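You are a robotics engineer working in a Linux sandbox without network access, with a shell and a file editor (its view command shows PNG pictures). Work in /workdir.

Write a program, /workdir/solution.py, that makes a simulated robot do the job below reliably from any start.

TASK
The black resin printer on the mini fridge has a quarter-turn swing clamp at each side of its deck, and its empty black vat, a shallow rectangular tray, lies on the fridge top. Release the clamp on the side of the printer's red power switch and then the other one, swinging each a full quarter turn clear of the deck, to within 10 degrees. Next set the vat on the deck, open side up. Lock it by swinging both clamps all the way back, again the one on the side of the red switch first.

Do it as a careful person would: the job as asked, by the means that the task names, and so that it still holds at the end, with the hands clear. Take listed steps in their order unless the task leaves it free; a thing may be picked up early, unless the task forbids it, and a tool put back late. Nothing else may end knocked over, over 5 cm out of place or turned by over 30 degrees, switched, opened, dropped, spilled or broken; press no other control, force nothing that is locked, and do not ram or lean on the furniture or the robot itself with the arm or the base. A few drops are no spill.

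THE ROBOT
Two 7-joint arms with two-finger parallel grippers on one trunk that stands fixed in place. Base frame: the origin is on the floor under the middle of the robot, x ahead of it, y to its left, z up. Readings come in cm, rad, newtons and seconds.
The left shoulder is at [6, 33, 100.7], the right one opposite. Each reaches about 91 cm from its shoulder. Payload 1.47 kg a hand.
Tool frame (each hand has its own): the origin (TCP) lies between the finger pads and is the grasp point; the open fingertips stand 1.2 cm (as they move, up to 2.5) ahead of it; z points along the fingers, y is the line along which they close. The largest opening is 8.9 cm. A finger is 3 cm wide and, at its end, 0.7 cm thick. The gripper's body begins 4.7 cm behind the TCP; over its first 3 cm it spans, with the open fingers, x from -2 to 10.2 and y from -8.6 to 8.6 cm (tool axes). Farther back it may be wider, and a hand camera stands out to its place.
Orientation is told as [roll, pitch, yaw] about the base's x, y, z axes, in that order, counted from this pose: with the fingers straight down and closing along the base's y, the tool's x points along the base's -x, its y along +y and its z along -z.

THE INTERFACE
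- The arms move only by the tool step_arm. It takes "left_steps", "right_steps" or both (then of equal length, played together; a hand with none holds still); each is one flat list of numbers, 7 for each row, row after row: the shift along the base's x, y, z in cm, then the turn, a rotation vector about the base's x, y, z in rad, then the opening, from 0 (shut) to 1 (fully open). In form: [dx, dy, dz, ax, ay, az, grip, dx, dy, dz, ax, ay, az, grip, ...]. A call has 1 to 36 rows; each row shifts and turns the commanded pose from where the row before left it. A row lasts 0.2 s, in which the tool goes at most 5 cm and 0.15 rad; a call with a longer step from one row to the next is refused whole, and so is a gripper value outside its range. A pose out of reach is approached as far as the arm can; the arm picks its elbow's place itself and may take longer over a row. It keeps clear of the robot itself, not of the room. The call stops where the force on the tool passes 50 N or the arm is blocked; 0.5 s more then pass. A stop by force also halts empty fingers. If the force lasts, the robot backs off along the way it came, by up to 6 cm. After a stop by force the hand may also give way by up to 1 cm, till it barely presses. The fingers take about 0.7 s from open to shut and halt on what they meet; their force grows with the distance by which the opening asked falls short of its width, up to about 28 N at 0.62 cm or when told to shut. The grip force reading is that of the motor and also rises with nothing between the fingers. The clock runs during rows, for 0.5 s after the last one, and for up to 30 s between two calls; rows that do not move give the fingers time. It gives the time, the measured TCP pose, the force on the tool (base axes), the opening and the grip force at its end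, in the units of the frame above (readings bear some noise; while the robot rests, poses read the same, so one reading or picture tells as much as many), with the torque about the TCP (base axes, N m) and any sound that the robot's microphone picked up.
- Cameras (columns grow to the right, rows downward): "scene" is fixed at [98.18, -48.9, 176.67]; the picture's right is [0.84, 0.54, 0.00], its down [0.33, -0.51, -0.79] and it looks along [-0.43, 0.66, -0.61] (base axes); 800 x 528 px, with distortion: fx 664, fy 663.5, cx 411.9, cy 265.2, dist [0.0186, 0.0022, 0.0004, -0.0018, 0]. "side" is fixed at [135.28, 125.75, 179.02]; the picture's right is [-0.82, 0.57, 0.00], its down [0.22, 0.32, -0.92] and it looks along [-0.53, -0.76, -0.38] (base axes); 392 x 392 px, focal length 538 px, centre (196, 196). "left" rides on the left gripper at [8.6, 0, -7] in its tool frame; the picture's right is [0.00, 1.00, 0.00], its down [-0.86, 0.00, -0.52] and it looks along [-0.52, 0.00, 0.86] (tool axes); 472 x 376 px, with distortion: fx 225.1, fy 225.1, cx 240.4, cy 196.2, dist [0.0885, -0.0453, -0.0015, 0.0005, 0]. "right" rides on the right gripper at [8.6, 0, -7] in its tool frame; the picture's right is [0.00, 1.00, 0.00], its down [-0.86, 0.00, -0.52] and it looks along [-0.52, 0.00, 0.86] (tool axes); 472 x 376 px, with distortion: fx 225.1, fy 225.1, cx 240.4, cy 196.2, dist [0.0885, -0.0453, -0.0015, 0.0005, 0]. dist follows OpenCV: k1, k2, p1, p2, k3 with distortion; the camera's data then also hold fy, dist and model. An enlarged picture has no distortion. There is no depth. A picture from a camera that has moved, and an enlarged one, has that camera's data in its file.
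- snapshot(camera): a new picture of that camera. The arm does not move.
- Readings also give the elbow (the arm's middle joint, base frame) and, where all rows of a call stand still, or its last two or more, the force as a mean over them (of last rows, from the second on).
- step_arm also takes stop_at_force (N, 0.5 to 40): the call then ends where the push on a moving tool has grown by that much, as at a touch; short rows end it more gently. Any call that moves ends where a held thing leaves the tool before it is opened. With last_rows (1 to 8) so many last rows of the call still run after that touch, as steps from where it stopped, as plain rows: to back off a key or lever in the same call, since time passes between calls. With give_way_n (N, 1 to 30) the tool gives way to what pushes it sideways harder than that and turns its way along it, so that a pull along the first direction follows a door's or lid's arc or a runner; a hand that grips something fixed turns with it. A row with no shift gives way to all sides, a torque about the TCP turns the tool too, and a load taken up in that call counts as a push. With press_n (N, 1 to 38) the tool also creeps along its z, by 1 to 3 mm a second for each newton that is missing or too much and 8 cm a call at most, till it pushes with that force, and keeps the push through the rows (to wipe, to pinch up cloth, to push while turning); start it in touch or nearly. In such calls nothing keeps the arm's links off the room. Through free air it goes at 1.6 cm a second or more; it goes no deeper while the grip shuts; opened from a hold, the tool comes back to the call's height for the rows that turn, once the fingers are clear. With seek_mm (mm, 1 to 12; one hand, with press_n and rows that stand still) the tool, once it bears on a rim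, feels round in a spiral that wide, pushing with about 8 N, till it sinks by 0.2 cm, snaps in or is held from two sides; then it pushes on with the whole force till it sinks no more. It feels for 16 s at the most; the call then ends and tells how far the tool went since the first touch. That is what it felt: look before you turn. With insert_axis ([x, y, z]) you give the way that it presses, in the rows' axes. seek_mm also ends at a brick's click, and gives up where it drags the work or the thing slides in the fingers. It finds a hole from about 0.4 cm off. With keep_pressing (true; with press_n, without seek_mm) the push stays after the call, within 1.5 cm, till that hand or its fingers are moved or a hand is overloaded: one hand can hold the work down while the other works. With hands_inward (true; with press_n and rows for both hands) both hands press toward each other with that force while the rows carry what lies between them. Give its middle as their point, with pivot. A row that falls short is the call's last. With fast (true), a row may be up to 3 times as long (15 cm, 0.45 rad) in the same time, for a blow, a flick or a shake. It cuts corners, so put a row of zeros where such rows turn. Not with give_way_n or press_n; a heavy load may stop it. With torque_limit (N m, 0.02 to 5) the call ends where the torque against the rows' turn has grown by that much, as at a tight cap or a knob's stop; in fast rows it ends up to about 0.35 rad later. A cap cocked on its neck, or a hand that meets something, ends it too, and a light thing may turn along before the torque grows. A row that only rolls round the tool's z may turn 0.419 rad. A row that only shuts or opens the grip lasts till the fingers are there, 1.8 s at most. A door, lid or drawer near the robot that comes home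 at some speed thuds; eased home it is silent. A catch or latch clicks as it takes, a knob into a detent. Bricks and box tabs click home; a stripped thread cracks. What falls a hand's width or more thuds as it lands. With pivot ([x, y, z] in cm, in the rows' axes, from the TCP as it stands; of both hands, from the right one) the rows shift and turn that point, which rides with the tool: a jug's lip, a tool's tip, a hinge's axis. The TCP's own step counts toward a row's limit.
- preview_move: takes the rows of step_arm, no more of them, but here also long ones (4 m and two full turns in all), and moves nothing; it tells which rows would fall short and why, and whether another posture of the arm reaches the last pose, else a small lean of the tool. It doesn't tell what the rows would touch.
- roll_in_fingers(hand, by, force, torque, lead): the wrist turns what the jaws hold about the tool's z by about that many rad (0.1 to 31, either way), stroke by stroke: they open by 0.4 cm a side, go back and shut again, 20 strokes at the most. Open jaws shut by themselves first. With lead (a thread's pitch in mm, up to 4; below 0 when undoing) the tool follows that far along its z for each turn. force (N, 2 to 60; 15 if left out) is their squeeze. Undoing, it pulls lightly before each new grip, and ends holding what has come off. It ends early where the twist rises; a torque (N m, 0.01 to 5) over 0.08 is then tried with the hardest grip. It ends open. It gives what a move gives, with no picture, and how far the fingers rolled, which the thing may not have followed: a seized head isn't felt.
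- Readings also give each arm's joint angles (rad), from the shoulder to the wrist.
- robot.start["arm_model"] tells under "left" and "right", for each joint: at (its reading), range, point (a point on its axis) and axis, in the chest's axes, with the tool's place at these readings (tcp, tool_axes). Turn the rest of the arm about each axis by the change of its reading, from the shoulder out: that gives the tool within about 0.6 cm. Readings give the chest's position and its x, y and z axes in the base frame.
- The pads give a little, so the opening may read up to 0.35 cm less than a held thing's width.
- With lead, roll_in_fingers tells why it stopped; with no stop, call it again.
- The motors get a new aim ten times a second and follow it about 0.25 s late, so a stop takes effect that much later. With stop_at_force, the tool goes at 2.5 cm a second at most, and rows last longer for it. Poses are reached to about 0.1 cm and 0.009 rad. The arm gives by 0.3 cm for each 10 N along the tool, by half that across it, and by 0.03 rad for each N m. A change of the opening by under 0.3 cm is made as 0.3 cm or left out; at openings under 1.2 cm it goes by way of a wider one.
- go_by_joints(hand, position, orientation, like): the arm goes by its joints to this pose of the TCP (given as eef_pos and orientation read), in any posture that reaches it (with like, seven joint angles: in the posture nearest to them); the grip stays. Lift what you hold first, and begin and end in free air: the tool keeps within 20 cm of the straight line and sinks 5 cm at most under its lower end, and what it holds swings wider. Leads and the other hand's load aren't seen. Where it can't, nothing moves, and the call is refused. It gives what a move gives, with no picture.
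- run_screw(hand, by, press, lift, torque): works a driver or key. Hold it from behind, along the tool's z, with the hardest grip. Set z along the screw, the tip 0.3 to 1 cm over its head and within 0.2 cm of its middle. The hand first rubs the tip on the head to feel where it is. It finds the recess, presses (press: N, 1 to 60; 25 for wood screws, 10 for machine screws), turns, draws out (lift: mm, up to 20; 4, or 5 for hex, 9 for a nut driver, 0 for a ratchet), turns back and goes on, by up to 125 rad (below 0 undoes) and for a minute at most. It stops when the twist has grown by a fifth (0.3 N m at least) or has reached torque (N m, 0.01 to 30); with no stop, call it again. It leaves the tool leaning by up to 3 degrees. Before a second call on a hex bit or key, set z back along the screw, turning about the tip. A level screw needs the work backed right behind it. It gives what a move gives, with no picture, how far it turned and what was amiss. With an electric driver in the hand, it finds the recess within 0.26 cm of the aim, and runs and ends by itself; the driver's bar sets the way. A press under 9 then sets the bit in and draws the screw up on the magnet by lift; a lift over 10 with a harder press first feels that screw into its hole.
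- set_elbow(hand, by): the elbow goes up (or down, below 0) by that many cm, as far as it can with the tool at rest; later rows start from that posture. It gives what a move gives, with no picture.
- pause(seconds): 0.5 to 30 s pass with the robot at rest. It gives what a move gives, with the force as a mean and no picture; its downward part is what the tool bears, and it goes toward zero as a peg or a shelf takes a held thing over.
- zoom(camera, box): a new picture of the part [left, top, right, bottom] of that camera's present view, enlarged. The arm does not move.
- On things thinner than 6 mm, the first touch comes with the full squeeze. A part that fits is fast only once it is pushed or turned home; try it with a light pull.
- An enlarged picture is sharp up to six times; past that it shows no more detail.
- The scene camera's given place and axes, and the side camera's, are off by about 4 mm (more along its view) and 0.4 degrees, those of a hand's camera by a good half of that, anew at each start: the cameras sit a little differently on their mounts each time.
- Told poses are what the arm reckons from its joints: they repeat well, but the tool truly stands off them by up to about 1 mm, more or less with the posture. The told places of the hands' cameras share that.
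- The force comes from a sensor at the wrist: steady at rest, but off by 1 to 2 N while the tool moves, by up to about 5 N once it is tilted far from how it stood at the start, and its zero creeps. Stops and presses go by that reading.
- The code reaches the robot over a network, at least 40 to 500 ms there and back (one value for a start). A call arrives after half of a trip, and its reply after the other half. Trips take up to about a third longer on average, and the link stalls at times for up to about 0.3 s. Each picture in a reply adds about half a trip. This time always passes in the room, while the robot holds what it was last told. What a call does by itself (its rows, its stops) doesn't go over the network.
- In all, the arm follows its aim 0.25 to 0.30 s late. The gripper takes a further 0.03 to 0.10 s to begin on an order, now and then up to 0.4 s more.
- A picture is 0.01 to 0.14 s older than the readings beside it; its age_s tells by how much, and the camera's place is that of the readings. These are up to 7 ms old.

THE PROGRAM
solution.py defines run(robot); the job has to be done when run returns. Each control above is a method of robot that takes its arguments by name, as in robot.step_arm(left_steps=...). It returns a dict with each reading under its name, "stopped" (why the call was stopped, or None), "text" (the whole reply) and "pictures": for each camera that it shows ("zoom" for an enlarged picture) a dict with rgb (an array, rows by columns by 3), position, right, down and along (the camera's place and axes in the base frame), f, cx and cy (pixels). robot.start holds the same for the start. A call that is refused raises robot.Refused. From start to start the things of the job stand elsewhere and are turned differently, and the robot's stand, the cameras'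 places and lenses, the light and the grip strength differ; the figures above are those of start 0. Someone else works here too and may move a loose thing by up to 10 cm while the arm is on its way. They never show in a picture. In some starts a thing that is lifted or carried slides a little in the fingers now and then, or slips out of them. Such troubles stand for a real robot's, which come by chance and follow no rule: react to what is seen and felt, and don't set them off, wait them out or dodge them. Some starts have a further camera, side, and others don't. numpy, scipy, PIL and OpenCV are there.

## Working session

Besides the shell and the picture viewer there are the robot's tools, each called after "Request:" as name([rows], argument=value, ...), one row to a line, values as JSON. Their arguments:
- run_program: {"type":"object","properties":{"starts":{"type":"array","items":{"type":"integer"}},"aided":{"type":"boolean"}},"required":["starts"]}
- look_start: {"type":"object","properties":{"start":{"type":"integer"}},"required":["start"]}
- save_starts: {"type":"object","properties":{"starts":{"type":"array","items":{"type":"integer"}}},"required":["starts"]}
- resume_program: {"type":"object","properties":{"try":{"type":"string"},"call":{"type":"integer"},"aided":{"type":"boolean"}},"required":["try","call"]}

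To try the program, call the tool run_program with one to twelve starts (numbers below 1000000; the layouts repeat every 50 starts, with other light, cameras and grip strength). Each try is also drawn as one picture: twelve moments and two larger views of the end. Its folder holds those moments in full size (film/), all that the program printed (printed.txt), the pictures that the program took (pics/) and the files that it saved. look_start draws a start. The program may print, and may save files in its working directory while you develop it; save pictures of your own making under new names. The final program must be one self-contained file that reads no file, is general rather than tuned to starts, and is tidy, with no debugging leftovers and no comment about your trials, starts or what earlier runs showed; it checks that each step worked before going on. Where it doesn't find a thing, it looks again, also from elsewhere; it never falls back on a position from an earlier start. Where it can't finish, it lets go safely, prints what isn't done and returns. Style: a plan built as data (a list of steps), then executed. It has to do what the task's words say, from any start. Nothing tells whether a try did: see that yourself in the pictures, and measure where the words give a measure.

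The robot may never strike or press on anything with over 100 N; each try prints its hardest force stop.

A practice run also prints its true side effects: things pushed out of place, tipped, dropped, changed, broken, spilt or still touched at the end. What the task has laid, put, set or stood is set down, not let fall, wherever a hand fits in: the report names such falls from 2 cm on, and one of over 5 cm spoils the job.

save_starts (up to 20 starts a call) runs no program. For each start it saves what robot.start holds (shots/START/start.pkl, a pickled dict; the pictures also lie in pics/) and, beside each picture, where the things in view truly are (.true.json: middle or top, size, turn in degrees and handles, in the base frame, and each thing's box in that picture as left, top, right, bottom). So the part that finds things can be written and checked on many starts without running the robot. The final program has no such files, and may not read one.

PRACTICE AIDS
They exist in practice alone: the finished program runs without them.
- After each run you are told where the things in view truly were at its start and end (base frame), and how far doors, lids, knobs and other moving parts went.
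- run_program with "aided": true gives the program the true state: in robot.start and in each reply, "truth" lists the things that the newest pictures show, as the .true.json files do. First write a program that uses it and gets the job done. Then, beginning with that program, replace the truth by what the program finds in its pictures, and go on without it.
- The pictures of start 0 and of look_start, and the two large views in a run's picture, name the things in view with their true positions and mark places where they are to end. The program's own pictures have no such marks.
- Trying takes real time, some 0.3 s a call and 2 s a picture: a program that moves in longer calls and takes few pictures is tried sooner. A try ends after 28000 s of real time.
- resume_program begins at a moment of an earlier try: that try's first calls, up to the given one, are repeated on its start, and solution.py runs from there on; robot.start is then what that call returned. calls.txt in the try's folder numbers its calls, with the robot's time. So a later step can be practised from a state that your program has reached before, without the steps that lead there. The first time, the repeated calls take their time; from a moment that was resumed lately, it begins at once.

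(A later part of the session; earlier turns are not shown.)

```bash
cd /workdir && cat src/d_job.py; cat dev/wrap.py; cat dev/build.sh
```

```text
# ---------------------------------------------------------------- grips

WALL_GRIP = shift(VAT_WALL / 2 - VAT[0], 0, VAT[2] + 0.6) @ pointing(47, -90)    # the tool in the vat frame


def at_knob(side, angle, back=0.8, height=5.7, inward=0.0):
    """The tool at a clamp's knob, turned about the pivot by the angle."""
    pivot = shift(0, side * CLAMP_OFFSET, height)
    return pivot @ turn("z", -side * angle) @ shift(-back, -side * inward) @ pointing(79, 0)


def clamp_span(clamp_angle, hand_angle):
    """How wide a clamp's knob and tongue are together between the fingers."""
    slant = np.radians(clamp_angle - hand_angle)
    return KNOB_WIDTH / 2 + max(KNOB_WIDTH / 2, TONGUE[0] * np.cos(slant) + TONGUE[1] * abs(np.sin(slant)))


def at_tongue(side, angle, span, height=5.14):
    """The tool low enough to take the tongue along with the knob; the catch needs this firmer grip."""
    return at_knob(side, angle, 1.2, height, (span - KNOB_WIDTH) / 2)


def before_clamp(side, angle):
    """The way up to a clamp from the free air."""
    return [at_knob(side, angle, 17, 8), at_knob(side, angle, 4.5)]


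def sweep(first, last):
    return np.linspace(first, last, int(abs(last - first) / 6) + 2)


def tipped(x, z, angle):
    """The vat with its front lower edge at x and z and its back raised by the angle."""
    return shift(x, 0, z) @ turn("y", -angle) @ shift(VAT[0])


def on_deck(vat):
    return vat[2, 3] > FRIDGE_TOP / 4


def seated(vat):
    return np.abs(vat[:3, 3]).max() < 0.33 and abs(heading(vat)) < 2.5 and tilt(vat) < 1.8


def vat_route(vat, tip):
    """Poses of a vat in the hand, leg by leg. The deck is reached only with the vat tipped."""
    over_fridge = [shift(-18, 0, -10), tipped(-23.5, CARRY_HEIGHT, CARRY_TIP)]
    leave = [tipped(-VAT[0], 3.5, tip + 4), tipped(-16, 4, CARRY_TIP)]
    if on_deck(vat):
        reach = [leave[1], vat @ leave[0], vat @ tipped(-VAT[0], 0, tip)]
        lift, stations = [vat @ tipped(-VAT[0], CARRY_HEIGHT, CARRY_TIP)], [-VAT[0]]
    else:
        nearest = place(vat, [[VAT[0], VAT[1], 0], [VAT[0], -VAT[1], 0]])[:, 0].max()
        off_controls = min(0, PANEL - 2 - nearest)
        reach = [shift(z=9) @ vat, shift(z=4) @ vat, vat]
        lift = [shift(off_controls, 0, z) @ vat for z in (0.3, 3)] + over_fridge
        stations = [-17, -11, -VAT[0]]
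    return {"reach": reach, "lift": lift, "enter": [tipped(x, CARRY_HEIGHT, CARRY_TIP) for x in stations],
            "lower": [tipped(-VAT[0], 0, angle) for angle in (CARRY_TIP, tip)], "leave": leave}


# ---------------------------------------------------------------- the job

class Job:
    """The steps of the job. Poses are in the printer frame; the left hand looks and carries."""

    def __init__(self, robot):
        self.link = Link(robot)
        self.hands = {name: Hand(self.link, name) for name in ("left", "right")}
        self.hand = self.hands["left"]
        self.chance = np.random.default_rng(0)
        self.printer = self.switch = None
        self.hold = None             # the tool in the vat frame, while it holds the vat

    # Getting about

    def other(self, hand):
        return next(other for other in self.hands.values() if other is not hand)

    def planner(self, hand, other_at_home=False):
        other = self.other(hand)
        posture = other.home if other_at_home else other.posture
        return Planner(hand.chain, self.printer, other.chain.balls(posture[None]), self.chance)

    def here(self, hand):
        return invert(self.printer) @ hand.aim

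    def go(self, hand, poses, **options):
        return hand.move([self.printer @ pose for pose in poses], **options)

    def travel(self, hand, posture):
        planner = self.planner(hand)
        if planner.room(hand.posture[None], at_work=False)[0] < planner.MARGIN:
            was_home = hand.at_home
            self.go(hand, [shift(-7) @ self.here(hand)])
            if was_home:
                hand.home = hand.posture
        return hand.travel(posture, planner)

    def begin(self, options):
        """Bring a hand to the start of the first way that it can follow; options are (hand, poses, result)."""
        for limit in (8.5, 8.5, 14):
            for hand, poses, result in options:
                poses, other = [self.printer @ pose for pose in poses], self.other(hand)
                posture, cost = self.planner(hand, other_at_home=True).best_posture(hand.posture, poses)
                if (cost < limit and (other.at_home or self.travel(other, other.home)) and self.travel(hand, posture)
                        and self.planner(hand).rehearse(hand.posture[None], poses)[0] < limit + 0.5):
                    return result
        raise Unfinished("no arm reaches the place")

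    def look(self, target, views, box=None):
        self.begin([(self.hand, [self.hand.looking(target, *view)], None) for view in views])
        if self.hand.opening < FULL_OPENING - 0.5:
            self.hand.grip(FULL_OPENING)
        return self.hand.picture(box)

    # Finding things

    def overviews(self):
        """All cameras' pictures, then new ones with the hand's camera turned this way and that."""
        cameras, start = self.link.robot.start["pictures"], self.hand.aim
        if self.printer is None:
            yield [View(picture) for picture in cameras.values()]
        for yaw in (0, -25, 20):
            if yaw and self.printer is None:
                pose = turn("yz", [-15, yaw]) @ start
                pose[:3, 3] = start[:3, 3] + [-4, 0, 8]
                self.hand.move([pose])
            yield [View(self.link.call("snapshot", camera=name)["pictures"][name]) for name in cameras]

    def find_printer(self):
        for overview in self.overviews():
            rough = spot_printer(overview)
            if rough is None:
                continue
            self.printer = rough
            front = self.look((0, 0, 0), DECK_VIEWS[0])
            views = [self.hand.picture(ZOOM)] + [self.look((0, 0, 0), choices, ZOOM) for choices in DECK_VIEWS[1:]]
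            closer = spot_printer(views)
            fit = None if closer is None else fit_printer(views, closer)
            if fit:
                self.printer, self.hand.camera_error = fit
                self.switch = self.switch or switch_side(front, self.printer)
                return
        raise Unfinished("the printer's deck is not to be seen")

    def find_switch(self):
        for views in FRIDGE_VIEWS:
            self.switch = self.switch or switch_side(self.look((-17, 0, -13), views), self.printer)
        if not self.switch:
            raise Unfinished("the red switch is not to be seen")

    def seek_on_fridge(self, attempt):
        flat = (0.4, 0.4, 0.03, 0.2, 0.2, 3)
        view = self.look((-19, 0, -15), FRIDGE_VIEWS[attempt])
        vat, _ = search_vat(view, self.printer @ shift(z=FRIDGE_TOP), np.arange(-28, -14, 0.5),
                            np.arange(-18, 21, 0.5), np.arange(-90, 90, 5), flat)
        view = self.look((invert(self.printer) @ vat)[:3, 3], VAT_VIEWS[attempt], ZOOM)
        near = np.arange(-3.2, 3.3, 0.4)
        vat, clarity = search_vat(view, vat, near, near, np.arange(-16, 17, 4), flat)
        vat = invert(self.printer) @ vat
        return shift(*vat[:2, 3], FRIDGE_TOP) @ turn("z", half_turned(heading(vat))), clarity

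    def seek_on_deck(self, attempt):
        view = self.look((0, 0, 1), SEAT_VIEWS[attempt], ZOOM)
        front_of_screen = grid([-3.5, -3], np.linspace(-5, 5, 11), [0])
        if looks_purple(view, place(self.printer, front_of_screen)).mean() > 0.5:
            return None, 0
        vat, clarity = search_vat(view, self.printer, np.arange(-7, 2, 0.35), np.arange(-1.4, 1.5, 0.35),
                                  np.arange(-12, 13, 3), (0.4, 0.4, 0.3, 1.5, 2, 3))
        return invert(self.printer) @ vat, clarity

    def find_vat(self, deck_first):
        for attempt in range(2):
            for seek in (self.seek_on_deck, self.seek_on_fridge)[::1 if deck_first else -1]:
                vat, clarity = seek(attempt)
                if clarity > CLEAR_EDGE:
                    return vat
        raise Unfinished("the vat is not to be seen with its open side up")

    # The clamps

    def reach_clamp(self, side, goal):
        """Bring open fingers around a clamp's knob; gives the hand and its arc, or None if it is not there."""
        options = []
        for name, *arc in CLAMP_ARCS[side]:
            first, last = arc if goal == RELEASED else arc[::-1]
            turning = [at_knob(side, angle) for angle in np.linspace(first, last, 4)]
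            poses = before_clamp(side, first) + turning + before_clamp(side, last)[::-1]
            options.append((self.hands[name], poses, (self.hands[name], first, last)))
        hand, first, last = self.begin(options)
        hand.opening = AJAR
        if (self.go(hand, before_clamp(side, first)[1:], stride=2)
                and self.go(hand, [at_knob(side, first)], stride=0.5, stop_at_force=6)):
            found = abs(hand.grip(0) - KNOB_WIDTH) < 0.4
            hand.grip(AJAR)
            if found:
                return hand, first, last
        self.go(hand, before_clamp(side, first)[::-1])
        return None

    def turn_open(self, hand, side, first, last):
        """Take the open fingers around the knob from one angle to another."""
        self.go(hand, [at_knob(side, angle) for angle in sweep(first, last)], stride=1)

    def turn_knob(self, hand, side, first, last):
        hand.grip(0)
        self.go(hand, [at_knob(side, angle) for angle in sweep(first, last)])
        hand.grip(AJAR)

    def feels_released(self, hand, side, angle):
        """Low fingers shut as far as on the knob alone only if the tongue points to the front."""
        self.go(hand, [at_tongue(side, angle, clamp_span(RELEASED, angle), 4.8)], stride=0.5)
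        width = hand.grip(0)
        hand.grip(AJAR)
        return KNOB_WIDTH - 0.4 < width < clamp_span(RELEASED - 6, angle) + 0.06

    def release_clamp(self, which):
        side = which * self.switch
        reached = self.reach_clamp(side, RELEASED)
        if not reached:
            self.find_printer()
            reached = self.reach_clamp(side, RELEASED)
        if not reached:
            raise Unfinished("the fingers don't find the clamp")
        hand, first, last = reached
        out_of_catch = [at_tongue(side, angle, clamp_span(LOCKED, first)) for angle in sweep(first, last)]
        self.go(hand, out_of_catch[:1], stride=0.5)
        hand.grip(0)
        self.go(hand, out_of_catch)
        hand.grip(AJAR)
        strokes, angle, front = int(np.ceil(1.2 * RELEASED / (last - first))) - 1, last, np.clip(6, first, last)
        for _ in range(4):
            for _ in range(strokes):
                self.turn_open(hand, side, angle, first)
                self.turn_knob(hand, side, first, last)
                angle = last
            self.turn_open(hand, side, angle, front)
            released, angle, strokes = self.feels_released(hand, side, front), front, 1
            if released:
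                break
        self.leave_clamp(hand, side, angle, first, last)
        if not released:
            raise Unfinished("the clamp does not swing clear")

    def lock_clamp(self, which):
        side = which * self.switch
        reached = self.reach_clamp(side, LOCKED) or self.reach_clamp(side, LOCKED)
        if not reached:
            raise Unfinished("the fingers don't find the clamp")
        hand, first, last = reached
        clicks = self.link.clicks
        self.turn_knob(hand, side, first, last)
        for _ in range(int(np.ceil(1.1 * RELEASED / (first - last))) - 1):
            if self.link.clicks == clicks:
                self.turn_open(hand, side, last, first)
                self.turn_knob(hand, side, first, last)
        angle, start = last, min(first, 30)
        for _ in range(4):
            self.turn_open(hand, side, angle, start)
            angle = self.press_home(hand, side, sweep(start, max(last, start - 29)), clicks)
            if self.link.clicks > clicks:
                break
        self.leave_clamp(hand, side, angle, first, last)
        if self.link.clicks == clicks:
            raise Unfinished("the clamp's catch does not click")

    def press_home(self, hand, side, angles, clicks):
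        """Turn the clamp by its tongue till a little after the catch has clicked; gives the hand's angle."""
        span = clamp_span(LOCKED, angles[0])
        self.go(hand, [at_tongue(side, angles[0], span)], stride=0.5)
        hand.grip(0)
        for angle in angles[1:]:
            caught = self.link.clicks > clicks
            self.go(hand, [at_tongue(side, angle, span)], settle=1)
            if caught:
                break
        hand.grip(AJAR)
        return angle

    def leave_clamp(self, hand, side, angle, *ends):
        end = min(ends, key=lambda end: abs(end - angle))
        self.turn_open(hand, side, angle, end)
        self.go(hand, before_clamp(side, end)[::-1], stride=2)

    # The vat

    def carry(self, poses, **options):
        return self.go(self.hand, [pose @ self.hold for pose in poses], **options)

    def holds_vat(self):
        if abs(self.hand.width - VAT_WALL) > 0.4:
            self.hold = None
        return self.hold is not None

    def vat_slide(self, view, hold, spread):
        """The vat's shift and turn in the fingers, counted from that hold, and how clearly it shows."""
        expected = self.hand.pose @ invert(hold)
        vat, clarity = fit_vat(view, expected, spread, held=True)
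        return step_between(np.eye(4), invert(expected) @ vat), clarity

    def follow_vat(self):
        """Look at the vat in the fingers and allow for any slide; tells whether it is still held."""
        view = self.hand.picture() if self.holds_vat() else None
        for spread in ((0.08, 0.3, 0.6, 1, 0.4, 0.4), (0.08, 1.2, 0.8, 6, 1, 0.6)) if view else ():
            slide, clarity = self.vat_slide(view, self.hold, spread)
            if clarity > CLEAR_EDGE:
                slide[np.abs(slide) < [np.inf, 0.3, 0.2, 0.05, np.inf, np.inf]] = 0
                self.hold = invert(nudge(slide)) @ self.hold
                break
        return view

    def take_vat(self, vat, route, confirmed):
        """Grip the vat's front wall, unless a last look shows that it has been moved."""
        hand = self.hand
        hand.opening = AJAR
        if not self.go(hand, [route["reach"][1] @ WALL_GRIP], stride=1.5):
            return False
        seen, clarity = fit_vat(hand.picture(), self.printer @ vat, (0.4, 0.4, 0.05, 0.2, 0.2, 3), held=True)
        change = invert(self.printer @ vat) @ seen
        if not confirmed and (clarity < CLEAR_EDGE or np.abs(change[:2, 3]).max() > 0.5 or abs(heading(change)) > 3):
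            return False
        if not self.go(hand, [route["reach"][2] @ WALL_GRIP], stride=0.4, stop_at_force=5):
            return False
        hand.grip(0)
        self.hold = WALL_GRIP
        return self.holds_vat()

    def bring_vat(self, route):
        """Carry the vat in between the clamps, backing out for another look where it meets something."""
        self.carry(route["lift"][:2], stride=0.7)
        for pose in route["lift"][2:]:
            if self.holds_vat():
                self.carry([pose], stride=1.5)
        stations = route["lift"][-1:] + route["enter"]
        for higher in (0, 0.4, 0.8):
            for here, there in zip(stations, stations[1:]):
                if not self.follow_vat():
                    return False
                if not self.carry([shift(z=higher) @ pose for pose in (here, there)], stride=0.5, stop_at_force=5):
                    break
            else:
                return bool(self.follow_vat())
            if self.holds_vat():
                self.carry([shift(z=higher) @ stations[0]], stride=1)
        return False

    def lower_vat(self, route):
        """Set the front edge on the deck, centre the vat between the guides, and let its back down."""
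        landing, hand = route["lower"][0], self.hand
        for attempt in range(4):
            self.carry([shift(z=0.8 if attempt else CARRY_HEIGHT) @ landing], stride=0.5)
            touched = not self.carry([shift(z=-0.8) @ landing], stride=0.15, stop_at_force=3)
            view = self.follow_vat()
            if not view:
                return
            height = place(self.here(hand) @ invert(self.hold), [-VAT[0], 0, 0])[2]
            if touched and height < 0.5 or attempt == 3:
                self.hold = shift(z=height) @ self.hold
                slide, clarity = self.vat_slide(view, self.hold, (0.08, 0.4, 0.03, 0.2, 0.2, 0.4))
                aside = slide[1] + (self.here(hand) @ invert(self.hold))[1, 3]
                if clarity < CLEAR_EDGE or abs(aside) < 0.15 or attempt == 3:
                    break
                self.hold = shift(y=-slide[1]) @ self.hold
        self.hold = invert(landing) @ self.here(hand)
        self.carry(route["lower"][1:], stride=0.5)
        self.ease_open()

    def ease_open(self):
        for opening in (1.3, 1.7, 2.4):
            self.hand.grip(opening)
        self.hold = None

    def put_vat_back(self):
        if on_deck(self.here(self.hand) @ invert(self.hold)):
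            self.carry([tipped(-23.5, CARRY_HEIGHT + 0.5, CARRY_TIP)], stride=1)
        self.carry([shift(-18, 0, z) for z in (-10, FRIDGE_TOP + 3)], stride=1.5)
        self.carry([shift(-18, 0, FRIDGE_TOP - 0.8)], stride=0.2, stop_at_force=3)
        self.ease_open()

    def leave_vat(self, route):
        if self.holds_vat():
            self.put_vat_back()
        here = self.here(self.hand)
        if on_deck(here @ invert(WALL_GRIP)):
            up, out = (pose @ WALL_GRIP for pose in route["leave"])
            self.go(self.hand, [shift(min(0, here[0, 3] - up[0, 3]), here[1, 3]) @ up, out], stride=1.5)
        else:
            self.go(self.hand, [shift(z=max(0, FRIDGE_TOP + 13 - here[2, 3])) @ here], stride=1.5)

    def set_vat(self):
        vat, before = self.find_vat(deck_first=False), None
        for _ in range(8):
            routes = [vat_route(vat, tip) for tip in (4, 8, CARRY_TIP)]
            route = self.begin([(self.hand, [pose @ WALL_GRIP for leg in route.values() for pose in leg], route)
                                for route in routes])
            confirmed = before is not None and np.abs(vat - before).max() < 0.3
            if self.take_vat(vat, route, confirmed) and self.bring_vat(route):
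                self.lower_vat(route)
            over_deck = self.here(self.hand)[0, 3] > -16 and not self.holds_vat()
            self.leave_vat(route)
            vat, before = self.find_vat(over_deck), vat
            if seated(vat):
                return
        raise Unfinished("the vat does not sit between its guides")

    def let_go(self):
        """Put down what is held, open the fingers and back away from the printer."""
        if self.holds_vat():
            self.put_vat_back()
        for hand in self.hands.values():
            if self.printer is not None and not hand.at_home:
                hand.grip(max(hand.opening, AJAR))
                here = self.here(hand)
                self.go(hand, [shift(z=3) @ here, shift(-5, 0, 3) @ here], stride=0.5, stop_at_force=6)


SWITCH_SIDE, OTHER_SIDE = 1, -1
PLAN = [
    ("find the printer", Job.find_printer),
    ("find the red power switch", Job.find_switch),
    ("release the clamp on the switch's side", Job.release_clamp, SWITCH_SIDE),
    ("release the other clamp", Job.release_clamp, OTHER_SIDE),
    ("set the vat on the deck", Job.set_vat),
    ("lock the clamp on the switch's side", Job.lock_clamp, SWITCH_SIDE),
    ("lock the other clamp", Job.lock_clamp, OTHER_SIDE),
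]


def run(robot):
    job = Job(robot)
    for index, (title, step, *arguments) in enumerate(PLAN):
        try:
            step(job, *arguments)
        except (Unfinished, robot.Refused) as trouble:
            print(f"Stopped: {trouble}. Not done: {'; '.join(rest[0] for rest in PLAN[index:])}.")
            with suppress(robot.Refused):
                job.let_go()
            return
        print(f"Done: {title}.")

# ---- development logging only
import pickle
LOG=[]; TT={}; J=[None]
def _p(*a): print(*a,end=' ')
def _f(x,n=1): return ','.join('%g'%(round(float(v),n)+0) for v in np.ravel(x))
_call=Link.call
def call(s,control,**k):
    o=_call(s,control,**k)
    for t in o.get('truth',[]): TT[t['name']]=t
    if o.get('stopped'): _p('[%s]'%o['stopped'].split(':')[-1][:22].strip())
    elif 'out of reach' in o['text']: _p('[REACH]')
    if 'thud' in o['text']: _p('THUD')
    if 'click' in o['text']: _p('C')
    if control in('snapshot','zoom'): LOG.append(dict(pic=list(o['pictures'].values())[0],tool=J[0].hand.pose,printer=J[0].printer,ce=J[0].hand.camera_error,hold=J[0].hold,tag=J[0].tag,truth={k:v for k,v in TT.items() if 'vat' in k or 'deck' in k}))
    return o
Link.call=call
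def _err(a,b):
    d=invert(b)@a; return np.r_[d[:3,3],np.degrees(Rotation.from_matrix(d[:3,:3]).as_rotvec())]
def _ve(vat): return _f(place(invert(vat),TT['resin vat']['centre'])-[0,0,1.5]) if 'resin vat' in TT else ''
def _cl(side): return '%.0f'%TT[('left' if side==1 else 'right')+' vat clamp']['now'] if TT else ''
def wrap(name,after=None):
    old=getattr(Job,name)
    def f(s,*a,**k):
        tag=s.tag; s.tag=name; r=old(s,*a,**k); s.tag=tag
        if after: after(s,r,*a)
        return r
    setattr(Job,name,f)
wrap('find_printer',lambda s,r:_p('P',_f(place(invert(s.printer),TT['resin printer deck']['top'])[:2],2) if TT else '','cam',_f(s.hand.camera_error[:3])))
wrap('seek_on_fridge',lambda s,r,a:_p('\nfridge',_f(r[0][:2,3]),'%.0f c%.2f'%(heading(r[0]),r[1]),'e',_ve(s.printer@r[0])))
wrap('seek_on_deck',lambda s,r,a:_p('\ndeck',None if r[0] is None else (_f(r[0][:3,3],2)+' y%.1f t%.1f c%.2f e '%(heading(r[0]),tilt(r[0]),r[1])+_ve(s.printer@r[0]))))
wrap('reach_clamp',lambda s,r,side,goal:_p('\nS%d'%side,r and (r[0].name[0],r[1],r[2])))
wrap('turn_knob',lambda s,r,h,side,*a:_p(_cl(side)))
wrap('feels_released',lambda s,r,h,side,a:_p('feel',r,_cl(side)))
wrap('press_home',lambda s,r,h,side,*a:_p('home',_cl(side)))
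wrap('vat_slide',lambda s,r,v,hold,sp:_p('<%s r%.0f c%.2f e %s>'%(_f(r[0][1:3]),np.degrees(r[0][3]),r[1],_ve(s.hand.pose@invert(hold)@nudge(r[0])).partition(',')[2])))
wrap('take_vat',lambda s,r,v,route,c:_p('take',r,'tip%.0f'%tilt(route['lower'][1]),'c%.2f'%CL[-1]))
wrap('follow_vat'); wrap('put_vat_back',lambda s,r:_p('PUTBACK')); wrap('bring_vat',lambda s,r,a:_p('bring',r))
CL=[0]; _fv=fit_vat
def fit_vat(*a,**k):
    r=_fv(*a,**k); CL.append(r[1]); return r
_grip=Hand.grip
def grip(s,o):
    F=s.read('wrist_force'); w=_grip(s,o); d=np.linalg.norm(s.read('wrist_force')-F)
    if o==0 and (w>1.42 or J[0].tag=='feels_released'): _p('w%.2f'%w)
    if d>7: _p('%.0fN'%d)
    return w
Hand.grip=grip
_tr=Hand.travel
def travel(s,*a):
    r=_tr(s,*a)
    if not r: _p('NOWAY')
    return r
Hand.travel=travel
def run(robot):
    job=J[0]=Job(robot); job.tag=''
    for t in robot.start.get('truth',[]): TT[t['name']]=t
    try:
        for title,step,*a in PLAN: getattr(job,step.__name__)(*a)
    except Unfinished as e: print('\nFAILED',title,e); job.let_go()
    finally: pickle.dump(LOG,open('log.pkl','wb'))
cd /workdir; cat src/a_head.py src/b_motion.py src/c_view.py src/d_job.py "$@" > solution.py; python3 -c "exec(open('solution.py').read())"
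```

```bash
cd /workdir && sh dev/build.sh dev/wrap.py && wc -l solution.py && ls runs | tail -5 && df -h /workdir | tail -1
```

```text
1127 solution.py
019_start3
019_start5
020_start5
021_start11
021_start5
/dev/vda        252G  1.8G   80G   3% /
```

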